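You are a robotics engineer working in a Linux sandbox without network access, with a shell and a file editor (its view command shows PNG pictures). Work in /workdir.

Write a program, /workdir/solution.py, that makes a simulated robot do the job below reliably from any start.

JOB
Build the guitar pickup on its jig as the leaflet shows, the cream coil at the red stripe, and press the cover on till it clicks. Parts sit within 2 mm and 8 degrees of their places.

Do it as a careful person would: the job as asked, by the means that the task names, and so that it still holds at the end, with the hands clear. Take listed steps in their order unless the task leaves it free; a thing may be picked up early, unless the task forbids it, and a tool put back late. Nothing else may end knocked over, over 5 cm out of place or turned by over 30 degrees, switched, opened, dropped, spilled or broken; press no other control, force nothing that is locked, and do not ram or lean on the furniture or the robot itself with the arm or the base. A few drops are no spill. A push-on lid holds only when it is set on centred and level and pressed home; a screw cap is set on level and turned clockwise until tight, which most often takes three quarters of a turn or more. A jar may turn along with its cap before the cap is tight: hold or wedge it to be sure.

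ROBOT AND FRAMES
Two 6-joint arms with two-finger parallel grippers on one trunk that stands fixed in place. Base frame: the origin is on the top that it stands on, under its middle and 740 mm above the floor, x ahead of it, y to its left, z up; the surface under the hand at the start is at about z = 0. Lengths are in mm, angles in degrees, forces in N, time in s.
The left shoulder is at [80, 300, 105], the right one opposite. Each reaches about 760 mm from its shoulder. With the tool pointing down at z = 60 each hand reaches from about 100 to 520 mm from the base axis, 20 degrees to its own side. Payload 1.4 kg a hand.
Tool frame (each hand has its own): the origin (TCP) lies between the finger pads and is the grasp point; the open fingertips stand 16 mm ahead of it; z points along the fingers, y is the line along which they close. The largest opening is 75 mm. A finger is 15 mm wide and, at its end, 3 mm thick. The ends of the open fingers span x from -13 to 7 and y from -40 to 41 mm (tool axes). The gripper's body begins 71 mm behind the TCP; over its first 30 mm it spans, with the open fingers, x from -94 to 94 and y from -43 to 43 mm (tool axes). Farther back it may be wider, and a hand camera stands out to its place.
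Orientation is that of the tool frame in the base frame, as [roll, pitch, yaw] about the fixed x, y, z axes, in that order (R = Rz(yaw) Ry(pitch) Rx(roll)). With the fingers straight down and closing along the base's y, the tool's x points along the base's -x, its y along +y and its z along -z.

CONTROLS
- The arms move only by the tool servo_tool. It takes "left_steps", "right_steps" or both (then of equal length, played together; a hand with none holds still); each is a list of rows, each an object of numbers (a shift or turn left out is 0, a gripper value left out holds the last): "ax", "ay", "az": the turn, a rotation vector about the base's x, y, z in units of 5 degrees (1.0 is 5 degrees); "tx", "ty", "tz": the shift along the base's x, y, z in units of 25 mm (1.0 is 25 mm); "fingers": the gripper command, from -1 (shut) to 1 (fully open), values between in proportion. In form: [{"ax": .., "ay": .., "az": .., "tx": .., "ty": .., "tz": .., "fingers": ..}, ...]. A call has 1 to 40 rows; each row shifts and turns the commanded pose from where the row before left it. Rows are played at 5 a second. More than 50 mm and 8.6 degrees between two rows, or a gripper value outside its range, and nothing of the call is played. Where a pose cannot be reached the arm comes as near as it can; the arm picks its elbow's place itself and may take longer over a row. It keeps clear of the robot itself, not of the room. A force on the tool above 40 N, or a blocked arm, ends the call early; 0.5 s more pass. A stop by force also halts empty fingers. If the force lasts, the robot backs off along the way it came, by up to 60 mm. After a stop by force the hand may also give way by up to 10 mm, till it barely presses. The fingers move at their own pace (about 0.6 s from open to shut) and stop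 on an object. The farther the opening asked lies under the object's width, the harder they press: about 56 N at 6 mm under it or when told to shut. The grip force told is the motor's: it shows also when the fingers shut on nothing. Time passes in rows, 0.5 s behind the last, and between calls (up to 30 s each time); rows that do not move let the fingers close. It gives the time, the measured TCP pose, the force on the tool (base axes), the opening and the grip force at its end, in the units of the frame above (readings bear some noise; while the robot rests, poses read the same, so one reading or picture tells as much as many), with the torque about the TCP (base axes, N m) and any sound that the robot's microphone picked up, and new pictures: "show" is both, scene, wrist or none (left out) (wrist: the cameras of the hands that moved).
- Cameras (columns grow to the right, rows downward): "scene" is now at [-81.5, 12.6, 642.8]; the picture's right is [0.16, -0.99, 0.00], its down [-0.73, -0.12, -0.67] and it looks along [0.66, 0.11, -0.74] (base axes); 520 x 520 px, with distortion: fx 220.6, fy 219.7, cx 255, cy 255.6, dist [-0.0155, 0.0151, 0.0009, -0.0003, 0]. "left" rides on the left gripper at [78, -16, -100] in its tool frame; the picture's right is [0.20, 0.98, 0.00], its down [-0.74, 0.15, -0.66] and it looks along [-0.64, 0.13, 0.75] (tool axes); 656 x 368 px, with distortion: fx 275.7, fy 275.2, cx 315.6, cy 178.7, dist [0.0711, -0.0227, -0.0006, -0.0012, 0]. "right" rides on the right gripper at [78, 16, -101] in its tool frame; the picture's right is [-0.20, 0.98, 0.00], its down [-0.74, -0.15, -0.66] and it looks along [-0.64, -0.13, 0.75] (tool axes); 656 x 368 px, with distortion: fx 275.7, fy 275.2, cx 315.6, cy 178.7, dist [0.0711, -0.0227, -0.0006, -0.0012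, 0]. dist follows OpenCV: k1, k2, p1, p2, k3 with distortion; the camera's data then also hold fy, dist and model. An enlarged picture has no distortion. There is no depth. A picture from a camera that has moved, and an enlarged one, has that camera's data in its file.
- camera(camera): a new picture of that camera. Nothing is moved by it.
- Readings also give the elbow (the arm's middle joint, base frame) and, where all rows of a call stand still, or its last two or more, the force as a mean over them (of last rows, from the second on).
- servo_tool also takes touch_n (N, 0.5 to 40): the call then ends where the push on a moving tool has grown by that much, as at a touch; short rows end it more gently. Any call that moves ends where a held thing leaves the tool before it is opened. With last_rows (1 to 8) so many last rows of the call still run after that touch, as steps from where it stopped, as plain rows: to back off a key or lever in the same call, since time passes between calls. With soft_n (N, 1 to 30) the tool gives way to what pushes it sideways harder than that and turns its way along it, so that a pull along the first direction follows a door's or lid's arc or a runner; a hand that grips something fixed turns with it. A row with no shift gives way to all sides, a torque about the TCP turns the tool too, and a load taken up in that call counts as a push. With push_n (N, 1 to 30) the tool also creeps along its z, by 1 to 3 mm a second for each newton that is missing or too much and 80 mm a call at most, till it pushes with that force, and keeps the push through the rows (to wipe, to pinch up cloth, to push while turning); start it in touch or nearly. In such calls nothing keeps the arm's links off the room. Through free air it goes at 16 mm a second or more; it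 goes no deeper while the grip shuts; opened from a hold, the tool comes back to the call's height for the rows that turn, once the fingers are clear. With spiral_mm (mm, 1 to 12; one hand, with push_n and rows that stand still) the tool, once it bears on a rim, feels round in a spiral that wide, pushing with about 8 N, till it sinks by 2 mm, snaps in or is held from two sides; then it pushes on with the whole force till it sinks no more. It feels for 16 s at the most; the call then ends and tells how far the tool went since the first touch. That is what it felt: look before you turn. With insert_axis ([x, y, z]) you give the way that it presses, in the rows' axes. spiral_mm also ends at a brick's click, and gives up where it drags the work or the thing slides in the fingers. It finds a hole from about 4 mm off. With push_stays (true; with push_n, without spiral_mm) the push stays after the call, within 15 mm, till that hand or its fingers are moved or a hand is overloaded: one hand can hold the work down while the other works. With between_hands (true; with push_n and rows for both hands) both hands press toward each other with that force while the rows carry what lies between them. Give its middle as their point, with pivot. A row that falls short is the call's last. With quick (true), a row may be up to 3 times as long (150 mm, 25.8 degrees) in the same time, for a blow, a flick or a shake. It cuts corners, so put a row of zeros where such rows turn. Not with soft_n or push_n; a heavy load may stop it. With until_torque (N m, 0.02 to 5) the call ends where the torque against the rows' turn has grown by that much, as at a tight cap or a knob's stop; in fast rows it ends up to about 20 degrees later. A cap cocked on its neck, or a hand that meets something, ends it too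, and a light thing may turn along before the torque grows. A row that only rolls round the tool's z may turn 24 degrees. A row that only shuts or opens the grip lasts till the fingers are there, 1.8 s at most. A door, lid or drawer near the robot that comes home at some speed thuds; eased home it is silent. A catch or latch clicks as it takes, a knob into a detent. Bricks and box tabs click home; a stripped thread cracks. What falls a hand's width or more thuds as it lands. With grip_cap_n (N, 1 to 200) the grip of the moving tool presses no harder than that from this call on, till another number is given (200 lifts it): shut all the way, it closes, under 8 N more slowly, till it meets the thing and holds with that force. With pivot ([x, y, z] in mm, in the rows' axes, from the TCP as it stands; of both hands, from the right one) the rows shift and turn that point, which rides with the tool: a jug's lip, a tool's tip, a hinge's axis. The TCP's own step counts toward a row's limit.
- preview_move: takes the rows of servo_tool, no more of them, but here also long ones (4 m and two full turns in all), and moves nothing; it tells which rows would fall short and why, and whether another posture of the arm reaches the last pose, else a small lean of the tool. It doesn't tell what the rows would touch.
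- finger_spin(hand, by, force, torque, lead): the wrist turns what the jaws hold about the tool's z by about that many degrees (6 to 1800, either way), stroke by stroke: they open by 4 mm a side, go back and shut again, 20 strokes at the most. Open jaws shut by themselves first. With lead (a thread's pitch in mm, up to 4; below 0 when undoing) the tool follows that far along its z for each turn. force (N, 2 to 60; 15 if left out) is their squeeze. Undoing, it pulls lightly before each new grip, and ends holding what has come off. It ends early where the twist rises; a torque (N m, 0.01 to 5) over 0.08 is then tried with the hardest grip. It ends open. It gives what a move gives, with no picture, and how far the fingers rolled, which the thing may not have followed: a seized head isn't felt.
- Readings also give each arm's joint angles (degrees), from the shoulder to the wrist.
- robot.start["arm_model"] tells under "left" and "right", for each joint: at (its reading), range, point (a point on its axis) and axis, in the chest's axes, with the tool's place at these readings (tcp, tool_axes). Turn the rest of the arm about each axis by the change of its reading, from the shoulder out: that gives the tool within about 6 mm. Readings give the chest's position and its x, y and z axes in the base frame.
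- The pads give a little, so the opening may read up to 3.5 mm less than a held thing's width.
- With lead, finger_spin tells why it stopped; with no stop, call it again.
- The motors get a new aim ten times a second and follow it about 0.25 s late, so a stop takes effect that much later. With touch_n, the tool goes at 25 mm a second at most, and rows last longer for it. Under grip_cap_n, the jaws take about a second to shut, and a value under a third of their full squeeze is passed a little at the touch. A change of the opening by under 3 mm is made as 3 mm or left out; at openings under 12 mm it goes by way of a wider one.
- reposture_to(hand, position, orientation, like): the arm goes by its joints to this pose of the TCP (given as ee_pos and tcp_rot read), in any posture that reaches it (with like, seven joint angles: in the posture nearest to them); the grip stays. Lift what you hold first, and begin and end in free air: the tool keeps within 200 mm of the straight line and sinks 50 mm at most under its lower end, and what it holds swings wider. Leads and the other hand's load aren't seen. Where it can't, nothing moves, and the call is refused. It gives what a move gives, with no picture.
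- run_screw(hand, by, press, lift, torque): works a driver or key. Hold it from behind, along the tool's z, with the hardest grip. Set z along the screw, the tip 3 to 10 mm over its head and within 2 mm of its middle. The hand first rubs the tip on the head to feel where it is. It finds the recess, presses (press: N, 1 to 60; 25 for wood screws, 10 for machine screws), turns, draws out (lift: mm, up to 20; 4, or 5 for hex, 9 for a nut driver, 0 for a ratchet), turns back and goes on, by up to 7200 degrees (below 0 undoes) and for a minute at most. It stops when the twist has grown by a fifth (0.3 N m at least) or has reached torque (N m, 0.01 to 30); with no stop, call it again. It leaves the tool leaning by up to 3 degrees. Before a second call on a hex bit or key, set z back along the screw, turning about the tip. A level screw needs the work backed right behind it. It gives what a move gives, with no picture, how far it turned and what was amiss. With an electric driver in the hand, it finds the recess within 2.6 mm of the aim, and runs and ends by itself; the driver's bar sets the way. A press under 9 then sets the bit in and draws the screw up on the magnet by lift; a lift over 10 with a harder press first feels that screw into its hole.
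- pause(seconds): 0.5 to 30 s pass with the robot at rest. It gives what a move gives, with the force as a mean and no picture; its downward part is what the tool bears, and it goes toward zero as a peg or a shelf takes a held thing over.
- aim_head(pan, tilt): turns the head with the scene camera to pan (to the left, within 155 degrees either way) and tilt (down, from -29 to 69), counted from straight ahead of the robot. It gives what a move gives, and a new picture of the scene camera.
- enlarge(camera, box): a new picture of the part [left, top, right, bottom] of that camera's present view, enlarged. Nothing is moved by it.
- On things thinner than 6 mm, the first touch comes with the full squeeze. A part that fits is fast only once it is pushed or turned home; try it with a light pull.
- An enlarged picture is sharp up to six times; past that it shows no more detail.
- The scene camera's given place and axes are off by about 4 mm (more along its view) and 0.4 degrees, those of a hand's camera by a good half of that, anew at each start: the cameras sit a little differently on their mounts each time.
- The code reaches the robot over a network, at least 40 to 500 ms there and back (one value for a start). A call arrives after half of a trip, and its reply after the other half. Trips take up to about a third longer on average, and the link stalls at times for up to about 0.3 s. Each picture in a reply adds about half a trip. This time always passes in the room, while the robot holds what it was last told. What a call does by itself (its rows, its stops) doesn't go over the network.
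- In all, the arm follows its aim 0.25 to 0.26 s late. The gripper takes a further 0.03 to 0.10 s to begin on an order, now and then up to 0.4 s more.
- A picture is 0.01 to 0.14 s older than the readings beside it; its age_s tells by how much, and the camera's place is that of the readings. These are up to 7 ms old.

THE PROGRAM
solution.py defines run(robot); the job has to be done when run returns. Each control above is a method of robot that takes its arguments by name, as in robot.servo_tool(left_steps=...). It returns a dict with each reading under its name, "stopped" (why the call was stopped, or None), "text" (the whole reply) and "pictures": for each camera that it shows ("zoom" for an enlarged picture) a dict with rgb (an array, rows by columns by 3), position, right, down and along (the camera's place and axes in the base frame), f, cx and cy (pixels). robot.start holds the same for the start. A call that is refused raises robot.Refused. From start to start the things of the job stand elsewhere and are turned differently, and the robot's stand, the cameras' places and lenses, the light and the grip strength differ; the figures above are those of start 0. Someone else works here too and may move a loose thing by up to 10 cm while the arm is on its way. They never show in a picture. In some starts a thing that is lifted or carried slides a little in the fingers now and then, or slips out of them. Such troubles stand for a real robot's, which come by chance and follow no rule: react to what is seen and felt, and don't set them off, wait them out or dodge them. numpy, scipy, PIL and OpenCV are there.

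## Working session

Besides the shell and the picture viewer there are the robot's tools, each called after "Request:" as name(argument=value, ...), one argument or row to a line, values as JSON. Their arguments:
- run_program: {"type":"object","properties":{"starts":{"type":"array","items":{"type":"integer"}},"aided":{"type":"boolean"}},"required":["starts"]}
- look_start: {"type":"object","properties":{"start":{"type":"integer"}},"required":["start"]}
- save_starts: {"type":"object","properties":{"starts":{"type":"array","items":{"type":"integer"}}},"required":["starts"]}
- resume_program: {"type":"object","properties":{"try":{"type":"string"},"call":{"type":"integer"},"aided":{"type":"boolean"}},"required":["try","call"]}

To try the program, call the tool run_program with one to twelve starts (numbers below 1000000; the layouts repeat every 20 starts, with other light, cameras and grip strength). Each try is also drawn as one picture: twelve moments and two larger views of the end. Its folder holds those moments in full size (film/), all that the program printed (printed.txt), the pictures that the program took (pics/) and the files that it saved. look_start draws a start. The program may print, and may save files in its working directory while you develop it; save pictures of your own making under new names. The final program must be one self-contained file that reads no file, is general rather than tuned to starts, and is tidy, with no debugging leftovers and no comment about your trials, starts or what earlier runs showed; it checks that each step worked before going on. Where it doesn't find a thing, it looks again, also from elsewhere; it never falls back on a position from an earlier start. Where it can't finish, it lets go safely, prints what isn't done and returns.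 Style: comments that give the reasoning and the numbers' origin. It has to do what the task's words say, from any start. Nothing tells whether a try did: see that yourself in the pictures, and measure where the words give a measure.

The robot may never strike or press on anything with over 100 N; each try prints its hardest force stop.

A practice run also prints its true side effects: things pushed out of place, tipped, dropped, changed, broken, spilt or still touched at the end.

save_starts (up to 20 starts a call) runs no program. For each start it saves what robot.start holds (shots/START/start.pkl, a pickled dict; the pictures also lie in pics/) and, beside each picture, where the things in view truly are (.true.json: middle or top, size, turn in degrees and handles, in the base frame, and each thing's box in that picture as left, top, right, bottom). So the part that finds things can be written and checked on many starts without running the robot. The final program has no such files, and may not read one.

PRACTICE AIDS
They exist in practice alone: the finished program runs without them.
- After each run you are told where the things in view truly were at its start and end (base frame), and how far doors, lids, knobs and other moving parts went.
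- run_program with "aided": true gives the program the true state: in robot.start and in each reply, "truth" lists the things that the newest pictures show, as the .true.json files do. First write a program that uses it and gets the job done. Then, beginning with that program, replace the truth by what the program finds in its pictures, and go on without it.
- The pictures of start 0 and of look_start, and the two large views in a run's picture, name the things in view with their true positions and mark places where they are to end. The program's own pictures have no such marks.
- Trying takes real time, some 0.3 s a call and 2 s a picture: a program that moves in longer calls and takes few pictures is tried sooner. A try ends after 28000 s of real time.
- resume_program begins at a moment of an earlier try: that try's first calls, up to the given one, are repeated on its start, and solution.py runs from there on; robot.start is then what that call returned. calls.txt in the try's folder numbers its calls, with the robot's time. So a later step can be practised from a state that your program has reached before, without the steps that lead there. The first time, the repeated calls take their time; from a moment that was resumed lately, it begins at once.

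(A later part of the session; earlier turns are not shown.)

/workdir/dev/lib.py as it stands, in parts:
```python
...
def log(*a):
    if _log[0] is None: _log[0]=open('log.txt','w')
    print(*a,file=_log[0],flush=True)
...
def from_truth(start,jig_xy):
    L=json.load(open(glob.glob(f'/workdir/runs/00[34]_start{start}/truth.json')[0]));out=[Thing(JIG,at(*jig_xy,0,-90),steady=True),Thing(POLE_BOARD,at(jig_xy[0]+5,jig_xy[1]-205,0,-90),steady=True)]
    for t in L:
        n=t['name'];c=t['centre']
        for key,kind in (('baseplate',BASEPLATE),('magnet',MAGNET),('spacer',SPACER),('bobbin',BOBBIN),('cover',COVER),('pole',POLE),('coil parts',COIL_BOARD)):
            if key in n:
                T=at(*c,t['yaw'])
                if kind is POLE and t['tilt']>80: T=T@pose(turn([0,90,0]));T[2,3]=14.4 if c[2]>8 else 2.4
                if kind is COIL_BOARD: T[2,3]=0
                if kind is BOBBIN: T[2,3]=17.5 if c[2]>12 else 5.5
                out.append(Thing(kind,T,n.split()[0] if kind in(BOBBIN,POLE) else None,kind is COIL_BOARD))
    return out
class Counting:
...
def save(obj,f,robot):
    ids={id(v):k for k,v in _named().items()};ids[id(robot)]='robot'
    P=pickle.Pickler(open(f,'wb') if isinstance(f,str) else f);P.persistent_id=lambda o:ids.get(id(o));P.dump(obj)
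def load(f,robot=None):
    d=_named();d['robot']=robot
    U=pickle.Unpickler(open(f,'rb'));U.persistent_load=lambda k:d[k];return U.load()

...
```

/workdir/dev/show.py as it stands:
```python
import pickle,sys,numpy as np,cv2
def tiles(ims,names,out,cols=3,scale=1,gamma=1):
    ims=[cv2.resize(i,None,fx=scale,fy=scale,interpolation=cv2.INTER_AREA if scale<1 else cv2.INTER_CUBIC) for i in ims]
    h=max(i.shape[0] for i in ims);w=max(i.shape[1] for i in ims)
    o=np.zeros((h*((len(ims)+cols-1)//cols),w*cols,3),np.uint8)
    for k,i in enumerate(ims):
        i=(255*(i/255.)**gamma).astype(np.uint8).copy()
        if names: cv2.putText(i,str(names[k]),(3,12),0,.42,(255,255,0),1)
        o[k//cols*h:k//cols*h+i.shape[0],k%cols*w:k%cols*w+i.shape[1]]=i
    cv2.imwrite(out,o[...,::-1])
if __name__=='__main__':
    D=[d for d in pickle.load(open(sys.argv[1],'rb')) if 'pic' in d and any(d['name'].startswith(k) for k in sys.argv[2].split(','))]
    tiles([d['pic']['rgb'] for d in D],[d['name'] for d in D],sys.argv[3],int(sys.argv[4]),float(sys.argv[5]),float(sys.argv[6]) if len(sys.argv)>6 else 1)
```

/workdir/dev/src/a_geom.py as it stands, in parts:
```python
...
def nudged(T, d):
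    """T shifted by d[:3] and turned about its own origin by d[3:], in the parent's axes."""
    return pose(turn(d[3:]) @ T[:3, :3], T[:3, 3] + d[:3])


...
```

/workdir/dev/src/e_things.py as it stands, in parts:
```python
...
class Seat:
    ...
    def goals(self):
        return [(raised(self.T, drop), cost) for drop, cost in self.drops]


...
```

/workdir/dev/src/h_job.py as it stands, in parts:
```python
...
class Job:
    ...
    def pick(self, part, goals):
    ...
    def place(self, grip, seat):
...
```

```bash
cd /workdir; cat dev/src/d_arm.py dev/src/e_things.py
```

```text
# ---------------------------------------------------------------- an arm

JOINTS = [0, 1, 3, 4, 5, 6]   # the readings' third joint is a dummy
BASE, SHOULDER, ELBOW, PITCH, YAW, ROLL = range(6)
OPEN = 75.0


def tool_down(yaw=0.0, lean=0.0):
    """Fingers down, closing along the base's y turned by yaw; a lean above 0 lowers the camera."""
    return turn([0, 0, 180 + yaw]) @ turn([180, 0, 0]) @ turn([0, -lean, 0])


class Arm(Body):
    """One arm, driven joint by joint. T is the tool's true pose, as well as it is known.

    The true joint angles differ from the read ones by bias, which the hand's camera keeps up to date."""

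    def __init__(self, robot, hand):
        super().__init__(np.eye(4))
        self.robot, self.hand = robot, hand
        model, chest = robot.start["arm_model"][hand], np.array(robot.start["chest position"]).round()
        self.axes = unit(np.array(model["axis"])[JOINTS])
        self.points = np.array(model["point"])[JOINTS] + chest
        self.zero, self.limits = np.array(model["at"])[JOINTS], np.array(model["range"])[JOINTS]
        self.home = pose(Rotation.from_matrix(np.array(model["tool_axes"]).T).as_matrix(), model["tcp"] + chest)
        self.bias, self.doubt = np.zeros(6), np.eye(6) * 1.5 ** 2
        # The friction bands in degrees: [for a push, for a pulse][going up in angle, going down][joint].
        self.band = np.tile([[[0.7, 1.4, 0.9, 0.7, 0.7, 0.7]], [[0.8, 1.8, 1.0, 0.8, 0.8, 0.75]]], (1, 2, 1))
        self.fingers = [Body(np.eye(4), shape, self) for shape in FINGERS]
        self.palm = Body(np.eye(4), PALM, self)
        self.held, self.taken, self.pictures = None, None, 0
        self.q = np.array(robot.start[hand + "_joint angles"])[JOINTS]
        self.note(robot.start)
        self.aim = self.q.copy()
        self.lens = View(robot.start["pictures"][hand])
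        self.told_mount = inv(self.chain(self.q)[0]) @ self.lens.told
        self.mount = self.told_mount

    def chain(self, q):
        """The tool's pose at these joint angles, and its nudge per degree of each joint."""
        T, axes, points = np.eye(4), [], []
        for axis, point, by in zip(self.axes, self.points, q - self.zero):
            axes.append(T[:3, :3] @ axis)
            points.append(carry(T, point))
            R = turn(axis * by)
            T = T @ pose(R, point - R @ point)
        T = T @ self.home
        return T, np.r_[np.radians(cross(np.array(axes), T[:3, 3] - points)).T, np.transpose(axes)]

    def solve(self, T, q):
        """The joint angles near q that give pose T, or None."""
        for _ in range(25):
            now, J = self.chain(q)
            step = np.linalg.lstsq(J, offset(T, now), rcond=1e-5)[0]
            q = q + step * min(1.0, 25 / max(np.abs(step).max(), 1e-9))
            if np.abs(step).max() < 2e-3:
                return q if norm(offset(T, now)) < 0.1 else None
        return None

    def posture(self, T, margin=3.0):
        """True joint angles for pose T with the elbow up and that margin to all limits, or None."""
        out = T[:2, 3] - self.points[BASE, :2]
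        q = np.array([np.degrees(np.arctan2(out[1], out[0])) * self.axes[BASE, 2], 20, 90, 60, 90, 0])
        now, J = self.chain(q)
        q[5] = np.clip(offset(T, now)[3:] @ J[3:, 5], -150, 150)
        q = self.solve(T, q)
        if q is None or np.minimum(q - self.bias - self.limits[:, 0], self.limits[:, 1] - q + self.bias).min() < margin:
            return None
        return q

    def note(self, reply):
        """Takes a reply's readings. The pose is read finer than the joint angles, so they come from it."""
        h, before = self.hand, self.q
        R = Rotation.from_euler("xyz", reply[h + "_tcp_rot"], degrees=True).as_matrix()
        self.q = np.array(reply[h + "_joint angles"])[JOINTS]
        self.read(pose(R, reply[h + "_ee_pos"]))
        self.opening, self.squeeze = reply[h + "_grip_width"], reply[h + "_finger_force"]
        for side, finger in zip(SIGNS, self.fingers):
            finger.link = at(y=side * max(self.opening, 0) / 2)
        # The bias drifts with the posture; the readings are good to 0.06 degrees; the base's gears have play.
        gone = np.abs(self.q - before)
        self.doubt += np.eye(6) * (min(0.012 * gone.max(), 0.6) ** 2 + 0.05 ** 2)
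        self.doubt[BASE, BASE] += (0.3 * (gone[BASE] > 0.15) + min(0.012 * gone[BASE], 0.6)) ** 2
        return reply

    def read(self, T):
        q = self.solve(T, self.q)
        self.q = self.q if q is None else q
        self.T, self.J = self.chain(self.q + self.bias)

    def play(self, aims, opening=None, **options):
        """One row for each of these joint aims, or more where a row would be too long."""
        rows, ends, todo = [], [self.aim], list(aims)[::-1]
        while todo:
            d = offset(self.chain(todo[-1])[0], self.chain(ends[-1])[0])
            if norm(d[:3]) > 49 or norm(d[3:]) > 8.5:
                todo.append((todo[-1] + ends[-1]) / 2)
            else:
                ends.append(np.array(todo.pop()))
                rows.append(dict(zip(("tx", "ty", "tz", "ax", "ay", "az"), d / np.repeat([25, 5], 3))))
        if opening is not None:
            rows[0]["fingers"] = 2 * opening / OPEN - 1
        for k in range(0, len(rows), 40):
            reply = self.note(self.robot.servo_tool(**{self.hand + "_steps": rows[k:k + 40]}, **options))
            self.aim = ends[min(k + 40, len(rows))]
            if reply["stopped"]:
                log('STOPPED', reply['text'])  #D
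                self.resync()
                break
        return reply

    def steps(self, a, b, shift=35.0, spin=7.5):
        """Joint aims from a to b, about that many mm and degrees apart at the most."""
        d = self.chain((a + b) / 2)[1] @ (b - a)
        n = int(max(1, np.ceil(max(norm(d[:3]) / shift, norm(d[3:]) / spin, np.abs(b - a).max() / 11))))
        return [a + (b - a) * k / n for k in range(1, n + 1)]

    def resync(self):
        """A stopped call leaves the motors' aim unknown; an absolute move to the present pose sets it."""
        T = self.chain(self.q)[0]
        self.aim = self.q.copy()
        self.note(self.robot.reposture_to(
            hand=self.hand, position=T[:3, 3].tolist(), like=np.insert(self.q, 2, 0).tolist(),
            orientation=Rotation.from_matrix(T[:3, :3]).as_euler("xyz", degrees=True).tolist()))

    def lead(self, way, brief=False):
        """How far the aim has to lead each joint, the way that it is to go, before friction lets go."""
        return np.sign(way) * self.band[np.broadcast_to(brief, 6).astype(int), (way < 0).astype(int), range(6)]

    def follow(self, path, opening=None):
        """Goes through these true joint angles, with the aim leading by most of the friction."""
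        aims, before = [], self.q
        for q in path:
            q = q - self.bias
            way = np.where(np.abs(q - before) > 0.3, q - before, 0)
            aims += [step + 0.8 * self.lead(way) for step in self.steps(before, q)]
            before = q
        return self.play(aims + [aims[-1], before], opening)

    def nudge(self, dq, pace=0.8, learn=True, together=False):
        """Moves the joints by dq, pace degrees a row. A joint follows a brief pulse by half of what exceeds
        its friction band and a longer push by all of it; the bands are learned from what nudges achieve."""
        q, brief = self.q, np.abs(dq) < 0.55
        if together:
            brief[:] = brief.all()
        # A joint that is to stay keeps its aim, or it would creep on under its load.
        start, lead = np.where(dq, q, self.aim), self.lead(dq, brief)
        end = start + dq + (dq != 0) * (self.band[0, 0] - self.band[0, 1]) / 2
        n = 0 if brief.all() else int(np.ceil(np.abs(dq).max() / pace))
        aims = [start + ~brief * (lead + dq * min(1, k / n)) for k in range(1, n + 2) if n]
        if dq[brief].any():
            aims.append(np.where(brief, start + lead + 2 * dq, end))
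        reply = self.play(aims + [end])
        short = (dq - (self.q - q)) * np.sign(dq) * np.where(brief, 2, 1)
        for j in np.flatnonzero(dq) if learn else ():
            k = int(brief[j]), int(dq[j] < 0), j
            self.band[k] = np.clip(self.band[k] + np.clip(0.4 * short[j], -0.25, 0.25), 0.2, 3.0 if j == SHOULDER else 2.0)
        log('   nudge', dq, 'got', self.q - q, reply['stopped'] or '')  #D
        return reply

    def grip(self, opening, **options):
        return self.play([self.aim] * 3, opening, **options)

    def trust(self, cov):
        """Takes over the pose T that a picture has corrected, with its covariance."""
        q = self.solve(self.T, self.q + self.bias)
        if q is not None:
            back = np.linalg.inv(self.J)
            self.bias, self.doubt = q - self.q, 2 * back @ cov @ back.T
        self.T, self.J = self.chain(self.q + self.bias)

    def rise(self, q, link=np.eye(4)):
        """Joint steps that lift a point of the hand by 1 mm. The shoulder does it alone where its arc
        is steep, for the other joints then stay stuck and the path is known; else the wrist helps."""
        T, J = self.chain(q)
        J = J[:3] + np.radians(cross(J[3:].T, carry(T, link[:3, 3]) - T[:3, 3])).T
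        out = unit((T[:3, 3] - self.points[BASE]) * [1, 1, 0])
        slope = out @ J[:, SHOULDER] / J[2, SHOULDER]
        v = np.zeros(6)
        v[[SHOULDER, PITCH]] = np.linalg.solve([out @ J[:, [SHOULDER, PITCH]], J[2, [SHOULDER, PITCH]]],
                                               [slope if abs(slope) < 0.33 else 0, 1])
        return np.where(np.abs(v) < 1e-6, 0, v)

    def picture(self, points=None, least=110):
        """An enlarged picture round these points; all of the view without any."""
        self.lens.T = self.T @ self.mount
        view = View(self.robot.enlarge(camera=self.hand, box=self.lens.box(points, least))["pictures"]["zoom"])
        # Where the camera is told to sit on the hand is averaged, for each reading is noisy by 0.3 mm.
        self.pictures += 1
        told = inv(self.chain(self.q)[0]) @ view.told
        self.told_mount = nudged(self.told_mount, offset(told, self.told_mount) / min(self.pictures + 1, 25))
        self.read(view.told @ inv(self.told_mount))
        view.carrier, view.link = self, self.mount
        return view

    def calibrate(self):
        """Finds how the camera sits on the hand (off by 2.5 mm, 0.25 degrees) from the open fingers."""
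        view = self.picture(carry(self.T, np.r_[rect(30, 96, -12, x=-9), rect(14, 90, TIP + 4)]))
        fit = seek(view, view, spread(2.5, 0.25), self.fingers, ())
        self.mount = view.link
        log('mount', self.hand, offset(self.mount, self.told_mount), [round(fit.share[f], 2) for f in self.fingers])  #D
        return min(fit.share[finger] for finger in self.fingers) > 0.4
# ---------------------------------------------------------------- kinds of things

HALF_TURNS = [at(), at(yaw=180)]
FLIP = pose(turn([180, 0, 0]))


class Kind:
    """What is the same for all things of a kind.

    box is the part that the fingers may take (sizes, and the height of its top), grips are the axes
    that they may close along with a cost for each, and depths how far down they go, the best first.
    alike are the turns that leave the thing looking the same."""

    def __init__(self, shape, box=None, grips=(), depths=(), alike=(np.eye(4),)):
        self.shape, self.grips, self.depths, self.alike = shape, grips, depths, alike
        if box:
            self.half = np.array(box[:3]) / 2
            self.middle = (box[3] - self.half[2]) * EZ


def bar(length, width, height, depths):
    return Kind(Shape(1.0).block(length, width, -height / 2, height / 2), (length, width, height, height / 2),
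                ((1, 0), (0, 3)), depths, HALF_TURNS + [T @ FLIP for T in HALF_TURNS])


JIG, COIL_BOARD, POLE_BOARD = Kind(jig_shape()), Kind(coil_board_shape()), Kind(pole_board_shape())
BASEPLATE = Kind(baseplate_shape(), (68, 36, 6.8, 1.9), ((1, 0), (0, 4)), (9, 6.5, 4.5), HALF_TURNS)
MAGNET = bar(58, 12.3, 5.85, (4.3, 3.2))
SPACER = bar(56, 4, 5.85, (3.2, 2.6))
BOBBIN = Kind(bobbin_shape(), (66.7, 17.3, 11.04, 5.52), ((0, 0), (1, 0.5), (2, 0.5)), (10.3, 8, 5),
              HALF_TURNS + [T @ FLIP for T in HALF_TURNS])
COVER = Kind(cover_shape(), (71, 39, 19.54, 9.77), ((1, 0), (2, 0.5)), (10, 6.5, 4), HALF_TURNS)
POLE = Kind(pole_shape(), (4.76, 4.76, 18, 9), ((1, 0), (2, 2)), (6, 8, 4.2),
            [at(yaw=yaw) @ T for yaw in range(0, 360, 15) for T in (at(), FLIP)])


class Thing(Body):
    """A thing on the table. cov is how well its pose is known; a steady one serves as a landmark."""

    def __init__(self, kind, T, colour=None, steady=False):
        super().__init__(T, kind.shape)
        self.kind, self.colour, self.steady = kind, colour, steady
        self.cov = spread(2.5, 0.7, 3, 0.4)


class Seat:
    """Where a part belongs: at link on its parent.

    The part waits hover mm over its seat, clear of its neighbours, till its way down is true within
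    play mm at the height aim, where it first has to fit. drops are the heights over the seat at
    which it may be let go, each with a cost."""

    def __init__(self, name, kind, colour, parent, link, hover=0, aim=0, play=0, drops=((0, 0),)):
        self.name, self.kind, self.colour, self.parent, self.link = name, kind, colour, parent, link
        self.hover, self.aim, self.play, self.drops, self.part = hover, aim, play, drops, None

    @property
    def T(self):
        return self.parent.part.T @ self.link

    def goals(self):
        return [(raised(self.T, drop), cost) for drop, cost in self.drops]


def leaflet(jig):
    """The seats in the leaflet's order. Each play is about half of what the lead-ins catch."""
    root = Seat("jig", JIG, None, None, at())
    root.part = jig
    # The plate rests on the jig's block; its legs meet the block 9.6 mm above that, its ears the pins at 5.7.
    plate = Seat("baseplate", BASEPLATE, None, root, at(z=33.2), 13, 5.5, 0.65)
    # The bars pass the brass pins (10.75 mm high) and are caught by studs (2.1 mm high).
    seats = [plate, Seat("magnet", MAGNET, None, plate, at(z=2.93), 13, 1.5, 0.6)]
    # Only the studs' side of a spacer's slot (12.25 to 16.85) has a lead-in, so the aim leans that way.
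    seats += [Seat("spacer", SPACER, None, plate, at(y=14.25 * k, z=2.93), 13, 1.7, 0.45) for k in SIGNS]
    # The pins' points stand 4.9 mm over the bars that the coils lie on. The way down bends toward the
    # robot, so the near coil goes first.
    coils = {colour: Seat(colour + " coil", BOBBIN, colour, plate, at(y=y, z=11.4), 14, 4, 0.5)
             for colour, y in (("cream", -9), ("black", 9))}
    seats += coils.values()
    # A pole stands on the plate, 16.9 mm under the mouth of its hole; once it is in, it slides down.
    for metal, coil in (("silver", "cream"), ("gold", "black")):
        seats += [Seat(metal + " pole", POLE, metal, coils[coil], at(x=x, z=-2.4), 21, 16.0, 0.38,
                       ((12, 0), (13.7, 1.5))) for x in HOLES]
    # The cover's rim comes to lie on the coils; its foot passes them from 18.7 mm up, the plate's rim from 3.7.
    return seats + [Seat("cover", COVER, None, plate, at(z=7.95), 23, 17, 0.45)]
```

```bash
cd /workdir; cat dev/src/f_plan.py; cat dev/src/h_job.py
```

```text
# ---------------------------------------------------------------- choosing a grip

def finger_points(side):
    """Points round one finger, closer together toward its tip."""
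    out = []
    for back in (0, 2, 4.5, 7, 10, 14, 19, 27, 36, 60, 87):
        width, thick = 11 + 0.92 * min(back, 36.5), np.interp(back, (0, 27.3, 36.5, 87), (3.2, 8.15, 11.7, 28))
        for x in FINGER_EDGE - np.linspace(0, width, int(width / (2.2 + back / 12)) + 2):
            out += [(x, side * y, TIP - back) for y in (0.4, thick)]
    return np.array(out)


FINGER_POINTS = [finger_points(side) for side in SIGNS]
# The gripper's body as the manual gives it, the wrist behind it, and the camera's box on either side.
BULK = np.array([(x, y, -71.0) for x in np.linspace(-94, 8, 9) for y in np.linspace(-48, 48, 9)]
                + [(x, y, z) for x in (-94, -44, 8) for y in (-48, 0, 48) for z in (-101, -160, -240)]
                + [(x, y, z) for x in (62, 78, 94) for y in np.linspace(-30, 30, 6) for z in (-85, -115)])
TIPS = at(z=TIP)


def hand_points(opening):
    """Points on the hand, and how much room each needs beyond the fingertips' own: errors of 1.5 degrees
    grow with the distance from the tips, and the bulk's points lie far apart."""
    X = np.concatenate([P + side * opening / 2 * EY for side, P in zip(SIGNS, FINGER_POINTS)] + [BULK])
    need = 0.026 * norm(X * [1, 0, 1] - TIP * EZ)
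    need[-len(BULK):] += 4
    return X, need


def clearance(X, bodies):
    """Distance of points from the table and the bodies."""
    gap = X[:, 2].copy()
    for body in bodies:
        near = np.flatnonzero(norm(X - body.p) < body.shape.radius + 12)
        if len(near):
            gap[near] = np.minimum(gap[near], body.shape.gap(carry(inv(body.T), X[near])))
    return gap


def pose_cost(arm, T, opening, bodies):
    """What it costs to come down to this pose of the tool, or None where that can't be done."""
    X, need = hand_points(opening)
    if (clearance(carry(T, X), bodies) - need).min() < 0:
        return None
    q = arm.posture(T)
    if q is None or q[ELBOW] < 14:
        return None
    # The way in is checked from 1.5 mm up, so that the surface under the tips doesn't count as tight.
    v = arm.rise(q, TIPS)
    room = min((clearance(carry(arm.chain(q + h * v)[0], X), bodies) - need).min() for h in (1.5, 8, 18))
    if room < 0.5:
        return None
    to_limits = np.minimum(q - arm.limits[:, 0], arm.limits[:, 1] - q)
    # A stretched arm has the most friction, and the wrist has to follow the shoulder near the base.
    return (2 * max(0, 1.9 - room) + 0.25 * np.maximum(0, 12 - to_limits).sum()
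            + 0.05 * max(0, 50 - q[ELBOW]) + 0.004 * abs(q[ROLL]))


class Grip:
    """A way to take a part: the tool's pose on it (link), its width there, and the opening on the way."""

    def __init__(self, link, width, opening, cost):
        self.link, self.width, self.opening, self.cost = link, width, opening, cost
        self.arm = None

    def settled(self, part, link):
        """The part's pose in the tool, once the closing pads have centred it and turned it to lie flat."""
        R, middle = link[:3, :3], carry(link, part.kind.middle)
        if part.kind is POLE:
            R = turn(np.degrees(cross(R[:, 2], unit(R[:, 2] * [1, 0, 1])))) @ R
        elif self.width < 60:   # a coil's round ends leave it as it is
            R = turn(np.degrees(cross(R @ self.link[:3, 1], EY))) @ R
        return pose(R, middle * [1, 0, 1] - R @ part.kind.middle)


LEANS = (0, 8, -8, 16, -16, 24, -24, 30, -30, 35, -35, 40)


def grips_of(part):
    """The ways to take the part as it lies, the handiest first."""
    kind, out = part.kind, []
    R = part.T[:3, :3]
    frames = [R]
    if kind is POLE:
        across = unit(cross(R[:, 2], EZ)) if abs(R[2, 2]) < 0.999 else EY
        R = np.c_[cross(across, R[:, 2]), across, R[:, 2]]
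        frames = [R @ turn(yaw * EZ) for yaw in range(0, 180, 15)] if abs(R[2, 2]) > 0.7 else [R]
    middle = carry(part.T, kind.middle)
    for R, (axis, axis_cost), side in itertools.product(frames, kind.grips, SIGNS):
        top = int(np.abs(R[2]).argmax())
        if axis == top or abs(R[2, axis]) > 0.55:
            continue
        up, y = R[:, top] * np.sign(R[2, top]), side * R[:, axis]
        x = cross(y, -up)
        width, height, length = 2 * kind.half[[axis, top, 3 - axis - top]]
        depths = [d for d in kind.depths if d < height + 5 * (kind is BASEPLATE)]
        # Along a part that is short the tips may stand off its middle a little, along a long one more.
        shifts = (0, 3, -3) if length < 17.5 else (0, 3, -3, 6, -6) if length < 30 else (0, 10, -10)
        best = -2 if length < 5 else 0   # a standing pole shows best from near the fingers' straight edge
        for lean, (k, depth), shift, spare in itertools.product(LEANS, enumerate(depths), shifts, (3.5, 2)):
            tool = np.c_[x, y, -up] @ turn([0, -lean, 0])
            # With a lean, one corner of the tip is the lowest: that goes to the depth, nearer the middle.
            corner = FINGER_EDGE * np.clip(lean / 16, -1, 1)
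            low = middle + up * (height / 2 - depth) + x * (shift + 0.5 * corner + best * (not shift))
            p = low - tool @ [corner, 0, TIP] + up * (FINGER_EDGE - abs(corner)) * abs(np.sin(np.radians(lean)))
            cost = axis_cost + abs(lean) / 16 + 0.7 * k + abs(shift) / 3 + (3.5 - spare) / 2
            out.append(Grip(inv(part.T) @ pose(tool, p), width, min(OPEN, width + 2 * spare), cost))
    return sorted(out, key=lambda grip: grip.cost)


def best_place(arm, kind, link, width, goals, bodies, enough=0.3):
    """(cost, goal, the goal's like pose) of the best way to set down a part that the tool holds at link."""
    best = None
    for goal, extra in goals:
        if best and best[0] <= extra + enough:
            break
        for alike in kind.alike:
            T = goal @ alike @ link
            if T[2, 2] < -0.45:
                cost = pose_cost(arm, T, width + 3, bodies)
                if cost is not None:
                    cost += extra + angle(T[:3, 2], -EZ) / 30
                    if best is None or cost < best[0]:
                        best = cost, goal, alike
    return best


def plan(arms, part, goals, bodies):
    """The best grip with which some arm takes the part and sets it down at one of the goals, or None.

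    goals are (pose, cost), the cheapest first."""
    best, least, good = None, np.inf, 0
    others = [body for body in bodies if body is not part]
    arms = [arm for arm in arms if norm((part.p - arm.points[BASE])[:2]) < 620]
    for grip in grips_of(part):
        if grip.cost > least or good >= 10:
            break
        if not any((goal @ alike @ grip.link)[2, 2] < -0.45 for goal, _ in goals for alike in part.kind.alike[:4]):
            continue
        for arm in arms:
            cost = pose_cost(arm, part.T @ grip.link, grip.opening, others + [part])
            if cost is not None and grip.cost + cost < least:
                place = best_place(arm, part.kind, grip.link, grip.width, goals, others)
                if place:
                    good += 1
                    if grip.cost + cost + place[0] < least:
                        best, least, grip.arm = grip, grip.cost + cost + place[0], arm
    return best
# ---------------------------------------------------------------- the work

SAFE = 72.0     # travelling height of the hand's lowest point: the finished pickup stands 51 mm high
# The joints that may take up an error, the finest first: the wrist's have short levers and little play.
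TEAMS = ([YAW], [PITCH], [PITCH, YAW], [PITCH, YAW, ROLL], [ELBOW, PITCH, YAW, ROLL], [BASE, PITCH, YAW, ROLL],
         [BASE, ELBOW, PITCH, YAW, ROLL])


class Trouble(Exception):
    """A step did not work; the table has to be looked over before the next try."""


class Course:
    """A frame that rides on the tool and the frame in the room that it is to meet, both from poses().

    span is the lever with which an error in yaw counts, 0 for a round thing."""

    def __init__(self, arm, poses, span):
        self.arm, self.poses, self.span = arm, poses, span

    def height(self):
        link, goal = self.poses()
        return (self.arm.T @ link)[2, 3] - goal[2, 3]

    def rise(self):
        link, goal = self.poses()
        q = self.arm.q + self.arm.bias
        end = self.arm.solve(goal @ inv(link), q)
        return self.arm.rise(q if end is None else end, link)

    def crossing(self, height):
        """The true joint angles at which the way down passes that height over the goal."""
        link, goal = self.poses()
        q, v = self.arm.q + self.arm.bias, self.rise()
        for _ in range(3):
            q = q - v * ((self.arm.chain(q)[0] @ link)[2, 3] - goal[2, 3] - height)
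        return q

    def go(self, height, **how):
        return self.arm.nudge(self.crossing(height) - self.arm.q - self.arm.bias, together=True, **how)

    def correction(self, aim, play, slant):
        """(miss, joint steps that mend it). The miss is 1 at play mm aside or slant degrees of tilt."""
        link, goal = self.poses()
        T, J = self.arm.chain(self.crossing(aim))
        J = np.r_[J[:3] + np.radians(cross(J[3:].T, T[:3, :3] @ link[:3, 3])).T, J[3:]]
        along = J @ self.rise()
        W = np.array([1 / play, 1 / play, 0, 1 / slant, 1 / slant, np.radians(self.span) / play])
        e = offset(goal, T @ link)
        if not self.span:
            e[3:] = np.degrees(cross((T @ link)[:3, 2], goal[:3, 2]))
        A, b = W[:, None] * (J - np.outer(along, J[2]) / along[2]), W * e
        for team in TEAMS:
            dq = np.zeros(6)
            dq[team] = np.linalg.solve(A[:, team].T @ A[:, team] + 0.01 * np.eye(len(team)), A[:, team].T @ b)
            left = b - A @ dq
            if norm(left[[0, 1, 5]]) < 0.55 and norm(left[3:5]) < 0.85:
                break
        miss = max(norm(b[[0, 1, 5]]), norm(b[3:5]))
        log('   error', e[[0, 1, 3, 4, 5]], 'h %.1f miss %.2f' % (self.height(), miss))  #D
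        return miss, np.where(np.abs(dq) * norm(A.T) > 0.15, dq, 0)


class Job:
    def __init__(self, robot):
        self.robot = robot
        self.arms = [Arm(robot, hand) for hand in ("left", "right")]
        self.things, self.walls = [], []

    def bodies(self):
        """All that stands in a hand's way."""
        return [thing for thing in self.things if thing.carrier is None] + self.walls

    # ------------------------------------------------------------ looking

    def look(self, arm, points, least=0, near=(), sought=None):
        """Takes a picture round the points, or a wide one, and corrects the held part, the arm and the
        near things by it. A sought thing, whose place is less sure, is searched for in it."""
        view = arm.picture(points, least)
        shown = [thing for thing in self.things if view.shows(thing)]
        screens = [(body, 0.7) for body in arm.fingers + [arm.palm]] + [(thing, 0.2) for thing in shown]
        state = freeze(self, arm, view, near, sought)  #D
        if arm.held:
            self.look_in_hand(arm, view, screens)
        marks = [thing for thing in shown if thing.steady] + list(near)
        # A board's corner alone leaves the distance open; the size of big parts settles it.
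        extras = [thing for thing in shown if points is None and thing.carrier is None and thing not in marks
                  and thing.kind in (BASEPLATE, BOBBIN, COVER) and view.sees(thing.p)][:3]
        free = {thing: thing.cov for thing in list(near) + extras}
        priors, cov = {body: body.T for body in [arm, *shown]}, arm.J @ arm.doubt @ arm.J.T
        fit = seek(view, arm, cov, marks + extras, screens, free)
        if sought:
            seek(view, sought, sought.cov + spread(1.5, 0.5), [sought], screens)
            fit = Fit({arm: cov, sought: sought.cov} | free, [(view, body, screens) for body in marks + [sought]],
                      (4, 3, 2.5, 2), priors)
        before = arm.bias  #D
        arm.trust(fit.cov[arm])
        log('   look', least, 'dbias', arm.bias - before, shares(fit), 'sd', np.sqrt(np.diag(fit.cov[arm]))[:3])  #D
        if points is None: log('   bias', arm.hand, arm.q.round(), arm.bias)  #D
        snap(view, list(fit.count) + ([arm.held] if arm.held else []), screens, state, fit)  #D
        for thing in extras:
            thing.T = priors[thing]
        if points is None:   # a wide picture can mistake edges that lie 2 mm apart
            arm.doubt += np.eye(6) * 0.25 ** 2
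        return fit

    def look_in_hand(self, arm, view, screens):
        """Fits the held part close to where it was taken; where that fits worse than before, it has slid."""
        part, R = arm.held, both(arm.T[:3, :3])
        tight, loose = (R @ np.diag(np.square(sd)) @ R.T
                        for sd in ([0.2, 0.15, 0.25, 1.0, 1.5, 1.0], [2.0, 0.3, 3.0, 2.0, 9.0, 2.0]))
        fit = Fit({part: tight}, [(view, part, screens)], priors={part: arm.T @ arm.taken})
        share, link = fit.share[part], part.link
        log('   held', offset(part.link, arm.taken), round(share, 2), int(fit.count[part]))  #D
        if share < 0.8 * part.share and part.kind is not POLE:
            fit = seek(view, part, loose, [part], screens)
            log('   SLID', offset(part.link, arm.taken), round(fit.share[part], 2), int(fit.count[part]))  #D
            if fit.share[part] > share + 0.08:
                arm.taken = part.link
            else:
                part.link = link

    # ------------------------------------------------------------ moving

    def outline(self, arm):
        """Points on the hand and on what it holds, in tool axes."""
        X = hand_points(max(arm.opening, 0))[0]
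        return np.r_[X, carry(arm.held.link, arm.held.shape.corners)] if arm.held else X

    def lifted(self, arm, q, X):
        """These joint angles, with the hand raised till its lowest point is at the travelling height."""
        for _ in range(12):
            lack = SAFE - carry(arm.chain(q)[0], X)[:, 2].min()
            if lack < 1:
                break
            q = q + min(lack, 15) * arm.rise(q)
        return q

    def travel(self, arm, goal, opening=None):
        """Goes up, over and down to these true joint angles."""
        X, start = self.outline(arm), arm.q + arm.bias
        a, b = self.lifted(arm, start, X), self.lifted(arm, goal, X)
        over = [self.lifted(arm, a + (b - a) * k / 4, X) for k in (1, 2, 3)]
        arm.follow([a, a] + over + [b, b, goal], opening)

    def park(self, arm):
        """Folds the arm and swings it outward, out of the scene camera's and the other arm's way."""
        goal = np.array([-75, 0, 100, 80, 90, 0])
        if np.abs(arm.q - goal).max() > 8:
            self.travel(arm, goal)

    def steer(self, course, hover, aim, play, slant, look):
        """Brings the course's way down true, hover mm over its goal. The readings guide the joints, but
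        only a picture ends it."""
        arm, blind = course.arm, 1
        for _ in range(36):
            miss, dq = course.correction(aim, play, slant)
            height = course.height()
            placed = -1.5 < height - hover < 3.5
            if blind and (miss * play < 2.5 and placed or blind > 2):
                look()
                blind = 0
                continue
            if miss < 1 and placed:
                return True
            blind += 1
            # The elbow raises or lowers the hand by 5 mm a degree, so it needs room underneath.
            room = 6 if dq[ELBOW] or miss * play > 4 else 0
            if height < hover - 1.5 + room / 2 or miss < 1:
                course.go(hover + 0.5 + room)
            else:
                climb = hover + 0.5 + room - height - arm.J[2] @ dq
                arm.nudge(dq + course.rise() * climb * (not -2.5 - room < climb < 1.5))
        return False

    # ------------------------------------------------------------ taking and placing

    def pick(self, part, goals):
        grip = plan(self.arms, part, goals, self.bodies())
        if grip is None:
            raise Trouble("no grip")
        arm = grip.arm
        log('grip', arm.hand, 'cost %.1f' % grip.cost, grip.width, grip.opening, 'tool', (part.T @ grip.link)[:3, 1:3].T.ravel())  #D
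        for other in self.arms:
            if other is not arm:
                self.park(other)
        q = arm.posture(part.T @ grip.link)
        self.travel(arm, q + 30 * arm.rise(q, TIPS), grip.opening)
        self.look(arm, None)

        def around():
            return np.r_[part.corners(), carry(part.T @ grip.link, [TIP * EZ])]

        before = part.T  #D
        fit = self.look(arm, around(), 280, sought=part)
        log('  found', offset(part.T, before), round(fit.share[part], 2), int(fit.count[part]))  #D
        part.cov = spread(0.5, 0.5, 0.7, 0.1)
        course = Course(arm, lambda: (TIPS, part.T @ grip.link @ TIPS), 25)

        def look():
            self.look(arm, around(), 280, [part])

        depth = part.corners()[:, 2].max() - course.poses()[1][2, 3]
        if not self.steer(course, depth + 7, 0, 0.9, 2.5, look):
            raise Trouble("the hand does not come over the part")
        for _ in range(4):
            course.go(-0.2)
            if abs(course.height() + 0.2) < 0.8:
                break
        look()
        course.correction(0, 1, 1)  #D
        reply = arm.grip(0)
        log('  closed', arm.opening, arm.squeeze, grip.width)  #D
        part.T = arm.T @ grip.settled(part, inv(arm.T) @ part.T)
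        part.cov = spread(0.4, 1.0, 1.0, 0.2)
        part.share = self.look(arm, around(), 200, [part]).share[part]
        part.ride(arm)
        arm.held, arm.taken = part, part.link
        log('  link', offset(part.link, inv(grip.link)))  #D
        return grip

    def place(self, grip, seat):
        arm = grip.arm
        part = arm.held
        best = best_place(arm, part.kind, inv(part.link), grip.width, seat.goals(), self.bodies())
        if best is None:
            raise Trouble("no way to set it down")
        _, goal, alike = best
        arm.taken = part.link = part.link @ inv(alike)
        drop = goal[2, 3] - seat.T[2, 3]
        foot = at(z=part.shape.corners[:, 2].min())
        course = Course(arm, lambda: (part.link @ foot, seat.T @ foot), 0 if part.kind is POLE else part.kind.half[0])
        self.travel(arm, self.lifted(arm, arm.posture(goal @ inv(part.link)), self.outline(arm)))
        near = [s.part for s in (seat.parent, seat.parent.parent) if s and not s.part.steady]
        self.look(arm, None, 0, near)

        def look(*more):
            return self.look(arm, np.r_[part.corners(), carry(seat.parent.part.T, rect(84, 36, 0))], 200, near, *more)

        if not self.steer(course, seat.hover, seat.aim, seat.play, 2.0 if part.kind is POLE else 1.3, look):
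            raise Trouble("the part does not come over its place")
        if part.kind is COVER: raise Trouble('cover')  #D
        course.go(drop - (0 if drop else 1.5), pace=0.4, learn=False)
        arm.doubt += np.eye(6) * 0.15 ** 2
        look()
        course.correction(drop, 1, 1)  #D
        arm.grip(min(OPEN, grip.width + 5))
        part.ride(None)
        arm.held = None
        part.T = seat.T
        part.cov = spread(0.4, 0.2, 0.5, 0.1)
        arm.nudge(22 * arm.rise(arm.q + arm.bias, TIPS), pace=1.2, together=True)
        look(part)
        log('  placed', offset(part.T, seat.T))  #D
        seat.part = part
```

```bash
cd /workdir; cat lg.sh ov.py; tail -40 runs/020_start0/log.txt | cut -c1-200; python3 -c "
import json
for t in json.load(open('runs/003_start0/truth.json')): print(t)
" | cut -c1-250
```

```text
#!/bin/bash
# lg.sh run [grep -v pattern]
cat /workdir/runs/$1*/log.txt | grep -v "${2:-zzzz}" | sed 's/np.float64//g; s/  */ /g; s/\[ /[/g; s/ \]/]/g; s/0\.\([] ]\)/0\1/g' | awk '/^ snap/{printf " #%s",$2;next}{printf "\n%s",$0}'; echo
import sys,glob,cv2
sys.path.insert(0,'/workdir/dev')
from show import tiles
d=glob.glob('/workdir/runs/'+sys.argv[1]+'*')[0];ks=[int(k) for k in sys.argv[2].split(',')]
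tiles([cv2.imread(f'{d}/o/{k:03d}.jpg')[...,::-1] for k in ks],ks,'/tmp/a.png',int(sys.argv[3]) if len(sys.argv)>3 else 2,float(sys.argv[4]) if len(sys.argv)>4 else 1)
   nudge [ 0.   -2.92  0.    0.    0.    0.  ] got [-0.15 -3.22  0.35 -0.25 -0.06 -0.06] 
   look 200 dbias [ 0.1  -0.21  0.32 -0.2   0.08  0.03] jig 0.80/147 coil_board 0.43/2 bobbin 0.82/274 baseplate 0.74/95 pole 0.71/36 sd [0.25 0.21 0.18]
      snap 100
  placed [ 0.18  0.04  0.01 -0.01 -0.01  0.08]
== 9 silver pole call 233 t 315.7
grip right cost 3.2 4.76 11.76 tool [ 0.96  0.29  0.   -0.17  0.55 -0.82]
   look 0 dbias [-1.53 -0.69 -1.39  1.34 -0.72 -1.39] pole_board 0.84/402 cover 0.97/248 sd [0.2  0.25 0.24]
   bias right [  3.  14. 115.  55.  56.  72.] [-0.42 -2.26  2.57 -2.85 -0.31  0.12]
      snap 101
   look 280 dbias [ 0.04  0.06  0.03 -0.05  0.    0.01] pole_board 0.85/225 pole 0.45/26 sd [0.16 0.19 0.18]
      snap 102
  found [  3.49 -10.71  -0.02   0.02   0.    -0.16] 0.45 26
   error [-0.89 -4.04 -0.36 -0.17 -0.36] h 34.7 miss 4.60
   nudge [0.   3.8  0.   0.48 1.75 0.  ] got [-0.18  4.48  0.09  0.5   1.75  0.07] 
   error [ 0.06  0.79  1.36  0.16 -0.43] h 10.5 miss 0.91
   look 280 dbias [-0.01  0.23 -0.19 -0.    0.03  0.04] pole_board 0.80/126 pole 0.38/56 sd [0.12 0.14 0.17]
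      snap 103
   error [-1.54 -0.51  1.33  0.21 -0.35] h 10.3 miss 1.81
   nudge [0.   0.   0.   0.41 0.   0.  ] got [-0.15 -0.14  0.21  0.1   0.11 -0.13] 
   error [-0.45  0.53  1.43  0.15 -0.33] h 10.0 miss 0.79
   look 280 dbias [-0.02  0.    0.01 -0.14 -0.03 -0.  ] pole_board 0.83/126 pole 0.38/57 sd [0.12 0.13 0.15]
      snap 104
   error [-1.23 -0.49  1.33  0.28 -0.28] h 10.0 miss 1.48
   nudge [0.   0.   0.   0.33 0.   0.  ] got [-0.09 -0.08  0.13  0.31  0.07 -0.02] 
   error [ 0.31  0.18  1.41 -0.08 -0.22] h 10.0 miss 0.56
   look 280 dbias [-0.01  0.03  0.07 -0.   -0.07 -0.03] pole_board 0.85/131 pole 0.31/61 sd [0.11 0.13 0.14]
      snap 105
   error [-0.22 -0.63  1.28 -0.17 -0.25] h 10.2 miss 0.75
   nudge [0.   2.37 0.   0.   0.   0.  ] got [-0.08  2.06  0.01  0.46 -1.1  -0.06] 
   nudge [0.   0.99 0.   0.   0.   0.  ] got [-0.06  0.56 -0.03  0.38 -1.16  0.  ] 
   nudge [0.   1.16 0.   0.   0.   0.  ] got [-0.05  1.61 -0.09  1.14 -0.2  -0.03] 
   look 280 dbias [ 0.15  0.08  0.01 -0.04 -0.08  0.05] pole_board 0.79/77 pole 0.33/11 sd [0.1  0.13 0.16]
      snap 106
   error [ 7.38 -6.72 -1.14 -4.02  0.25] h -0.1 miss 9.98
  closed 0.0 41.6 4.76
   look 200 dbias [-0.01  0.01 -0.08 -0.04  0.    0.01] pole_board 0.67/58 sd [0.12 0.15 0.31]
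      snap 107
  link [-6.32 -1.05 -5.09 -2.21 -2.21 -1.66]
TROUBLE no way to set it down
== end call 248 t 339.6
{'name': 'pickup baseplate', 'centre': [350.0, 325.0, 29.0], 'size': [86.0, 36.0, 21.0], 'yaw': -90.0, 'tilt': 0, 'foot_top_z': [18.0, 40.0]}
{'name': 'bar magnet', 'centre': [350.0, 240.0, 23.0], 'size': [58.0, 12.0, 6.0], 'yaw': -90.0, 'tilt': 0, 'foot_top_z': [20.0, 26.0]}
{'name': 'maple spacer', 'centre': [300.0, 240.0, 23.0], 'size': [56.0, 4.0, 6.0], 'yaw': -90.0, 'tilt': 0, 'foot_top_z': [20.0, 26.0]}
{'name': 'maple spacer', 'centre': [255.0, 240.0, 23.0], 'size': [56.0, 4.0, 6.0], 'yaw': -90.0, 'tilt': 0, 'foot_top_z': [20.0, 26.0]}
{'name': 'cream coil bobbin', 'centre': [230.0, 359.0, 18.0], 'size': [67.0, 17.0, 11.0], 'yaw': -18.0, 'tilt': 0, 'foot_top_z': [12.0, 23.0]}
{'name': 'black coil bobbin', 'centre': [400.0, 349.0, 6.0], 'size': [67.0, 17.0, 11.0], 'yaw': -90.0, 'tilt': 0, 'foot_top_z': [0.0, 11.0]}
{'name': 'gold pole piece', 'centre': [397.0, -208.0, 9.0], 'size': [5.0, 5.0, 18.0], 'yaw': -20.0, 'tilt': 0, 'foot_top_z': [0.0, 18.0]}
{'name': 'open pickup cover', 'centre': [374.0, -106.0, 22.0], 'size': [71.0, 39.0, 20.0], 'yaw': -91.0, 'tilt': 0, 'foot_top_z': [12.0, 32.0]}
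{'name': 'blue mini plug', 'centre': [374.0, -288.0, 5.0], 'size': [9.0, 9.0, 46.0], 'yaw': 90.0, 'tilt': 90, 'foot_top_z': [0.0, 9.0]}
{'name': 'blue mini plug', 'centre': [374.0, -322.0, 5.0], 'size': [9.0, 9.0, 46.0], 'yaw': 90.0, 'tilt': 90, 'foot_top_z': [0.0, 9.0]}
{'name': 'blue mini plug', 'centre': [374.0, -252.0, 5.0], 'size': [9.0, 9.0, 46.0], 'yaw': 90.0, 'tilt': 90, 'foot_top_z': [0.0, 9.0]}
{'name': 'blue harness lead', 'centre': [449.0, -270.0, 2.0], 'corners': [[395.0, -252.0, 5.0], [395.0, -288.0, 5.0], [491.0, -283.0, 2.0], [492.0, -255.0, 2.0]], 'top_z': 5.0}
{'name': 'blue mini plug', 'centre': [374.0, -358.0, 5.0], 'size': [9.0, 9.0, 46.0], 'yaw': 90.0, 'tilt': 90, 'foot_top_z': [0.0, 9.0]}
{'name': 'blue harness lead', 'centre': [449.0, -340.0, 2.0], 'corners': [[395.0, -322.0, 5.0], [395.0, -358.0, 5.0], [491.0, -353.0, 2.0], [492.0, -325.0, 2.0]], 'top_z': 5.0}
{'name': 'coil parts board', 'centre': [305.0, 285.0, 14.0], 'size': [190.0, 170.0, 28.0], 'yaw': -90.0, 'tilt': 0, 'foot_top_z': [0.0, 28.0]}
{'name': 'blue mini plug', 'centre': [374.0, -392.0, 5.0], 'size': [9.0, 9.0, 46.0], 'yaw': 90.0, 'tilt': 90, 'foot_top_z': [0.0, 9.0]}
{'name': 'gold pole piece', 'centre': [272.0, -18.0, 9.0], 'size': [5.0, 5.0, 18.0], 'yaw': 63.0, 'tilt': 0, 'foot_top_z': [0.0, 18.0]}
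{'name': 'silver pole piece', 'centre': [309.0, -40.0, 21.0], 'size': [5.0, 5.0, 18.0], 'yaw': -37.0, 'tilt': 0, 'foot_top_z': [12.0, 30.0]}
{'name': 'silver pole piece', 'centre': [208.0, -196.0, 9.0], 'size': [5.0, 5.0, 18.0], 'yaw': -72.0, 'tilt': 0, 'foot_top_z': [0.0, 18.0]}
{'name': 'silver pole piece', 'centre': [212.0, -172.0, 9.0], 'size': [5.0, 5.0, 18.0], 'yaw': -104.0, 'tilt': 0, 'foot_top_z': [0.0, 18.0]}
{'name': 'silver pole piece', 'centre': [319.0, -144.0, 14.0], 'size': [5.0, 5.0, 18.0], 'yaw': 107.0, 'tilt': 90, 'foot_top_z': [11.0, 17.0]}
{'name': 'silver pole piece', 'centre': [230.0, -92.0, 21.0], 'size': [5.0, 5.0, 18.0], 'yaw': -75.0, 'tilt': 0, 'foot_top_z': [12.0, 30.0]}
{'name': 'silver pole piece', 'centre': [304.0, -216.0, 21.0], 'size': [5.0, 5.0, 18.0], 'yaw': 80.0, 'tilt': 0, 'foot_top_z': [12.0, 30.0]}
{'name': 'gold pole piece', 'centre': [207.0, -83.0, 9.0], 'size': [5.0, 5.0, 18.0], 'yaw': 9.0, 'tilt': 0, 'foot_top_z': [0.0, 18.0]}
{'name': 'gold pole piece', 'centre': [358.0, -204.0, 21.0], 'size': [5.0, 5.0, 18.0], 'yaw': -146.0, 'tilt': 0, 'foot_top_z': [12.0, 30.0]}
{'name': 'gold pole piece', 'centre': [223.0, -45.0, 21.0], 'size': [5.0, 5.0, 18.0], 'yaw': 30.0, 'tilt': 0, 'foot_top_z': [12.0, 30.0]}
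{'name': 'gold pole piece', 'centre': [269.0, -233.0, 9.0], 'size': [5.0, 5.0, 18.0], 'yaw': 76.0, 'tilt': 0, 'foot_top_z': [0.0, 18.0]}
```

```bash
cd /workdir; python3 ov.py 020_start0 101,102,103,106 2 1
```

```text
(no output)
```

View /tmp/a.png

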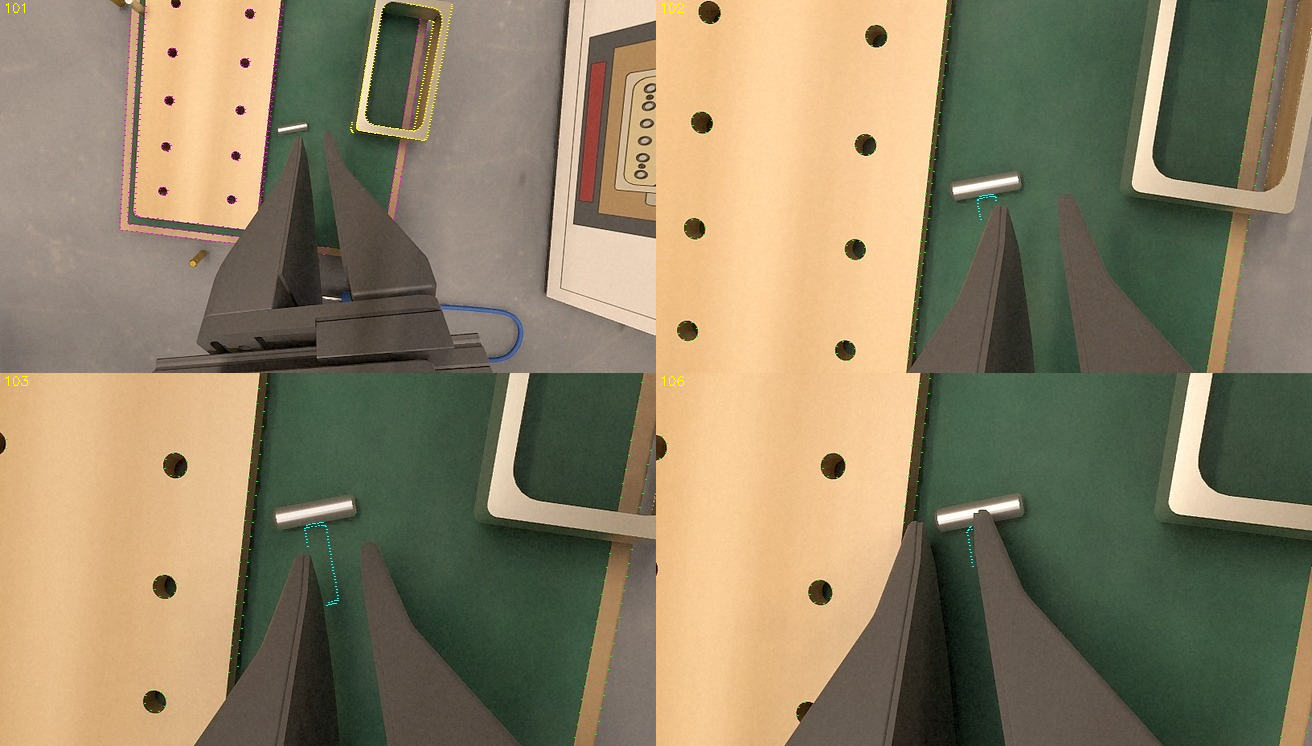

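```bash
cd /workdir; sed -i 's/T=T@pose(turn(\[0,90,0\]))/T=T@pose(turn([90,0,0]))/' dev/lib.py
cat > solution.py <<'E'
import sys; sys.path.insert(0,'/workdir/dev')
from lib import *
def run(robot):
    robot=Counting(robot)
    job,seats=load('/workdir/runs/020_start0/s9.pkl',robot); robot.n=233
    for t in job.things:
        if t.kind is POLE and abs(t.T[2,2])<.5: t.T=nudged(t.T,np.array([0,0,0,0,0,90.]))
    for k,seat in enumerate(seats):
        if seat.part: continue
        log('==',k,seat.name,'call',robot.n,'t',robot.t);save((job,seats),f's{k}.pkl',robot)
        part=[t for t in job.things if t.kind is seat.kind and t.colour==seat.colour and not any(s.part is t for s in seats)][0]
        try:
            grip=job.pick(part,seat.goals());job.place(grip,seat)
        except Trouble as e: log('TROUBLE',e);break
    log('== end call',robot.n,'t',robot.t);save((job,seats,grip),f'send.pkl',robot)
E
```

```text
(no output)
```

Request:
resume_program(
  try="020_start0",
  call=233,
  aided=true,
)

```text
start 0: the program ran to its end; ended at 714 s after 288 calls; force stops 0; side effects: hb cover is still touched; picture: runs/021_start0/film.png
truly, at the start (base frame, mm): pickup baseplate middle [350.0, 325.0, 29.0], turned -90.0 degrees; bar magnet middle [350.0, 240.0, 23.0], turned -90.0 degrees; maple spacer middle [300.0, 240.0, 23.0], turned -90.0 degrees; maple spacer middle [255.0, 240.0, 23.0], turned -90.0 degrees; cream coil bobbin middle [230.0, 359.0, 18.0], turned -18.0 degrees; black coil bobbin middle [400.0, 349.0, 6.0], turned -90.0 degrees; gold pole piece middle [397.0, -208.0, 9.0], turned -20.0 degrees; open pickup cover middle [374.0, -106.0, 22.0], turned -91.0 degrees; blue mini plug middle [374.0, -288.0, 5.0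], turned 90.0 degrees; blue mini plug middle [374.0, -322.0, 5.0], turned 90.0 degrees; blue mini plug middle [374.0, -252.0, 5.0], turned 90.0 degrees; blue harness lead middle [449.0, -270.0, 2.0]; blue mini plug middle [374.0, -358.0, 5.0], turned 90.0 degrees; blue harness lead middle [449.0, -340.0, 2.0]; coil parts board middle [305.0, 285.0, 14.0], turned -90.0 degrees; blue mini plug middle [374.0, -392.0, 5.0], turned 90.0 degrees
truly, at the end (base frame, mm): pickup baseplate middle [300.0, 80.0, 33.0], turned 90.0 degrees; bar magnet middle [300.0, 81.0, 36.0], turned -91.0 degrees; cream coil bobbin middle [291.0, 81.0, 45.0], turned -90.0 degrees; black coil bobbin middle [309.0, 80.0, 45.0], turned -90.0 degrees; silver pole piece middle [291.0, 105.0, 42.0], turned 12.0 degrees; silver pole piece middle [291.0, 95.0, 42.0], turned 76.0 degrees; silver pole piece middle [291.0, 85.0, 42.0], turned -61.0 degrees; silver pole piece middle [290.0, 75.0, 42.0], turned -88.0 degrees; silver pole piece middle [291.0, 65.0, 42.0], turned -16.0 degrees; gold pole piece middle [309.0, 85.0, 42.0], turned 61.0 degrees; gold pole piece middle [309.0, 76.0, 42.0], turned 7.0 degrees; gold pole piece middle [308.0, 66.0, 42.0], turned 90.0 degrees; gold pole piece middle [309.0, 95.0, 42.0], turned 124.0 degrees; gold pole piece middle [309.0, 105.0, 42.0], turned 130.0 degrees; open pickup cover middle [300.0, 81.0, 65.0], turned -90.0 degrees; pickup jig middle [300.0, 80.0, 16.0], turned -90.0 degrees
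```

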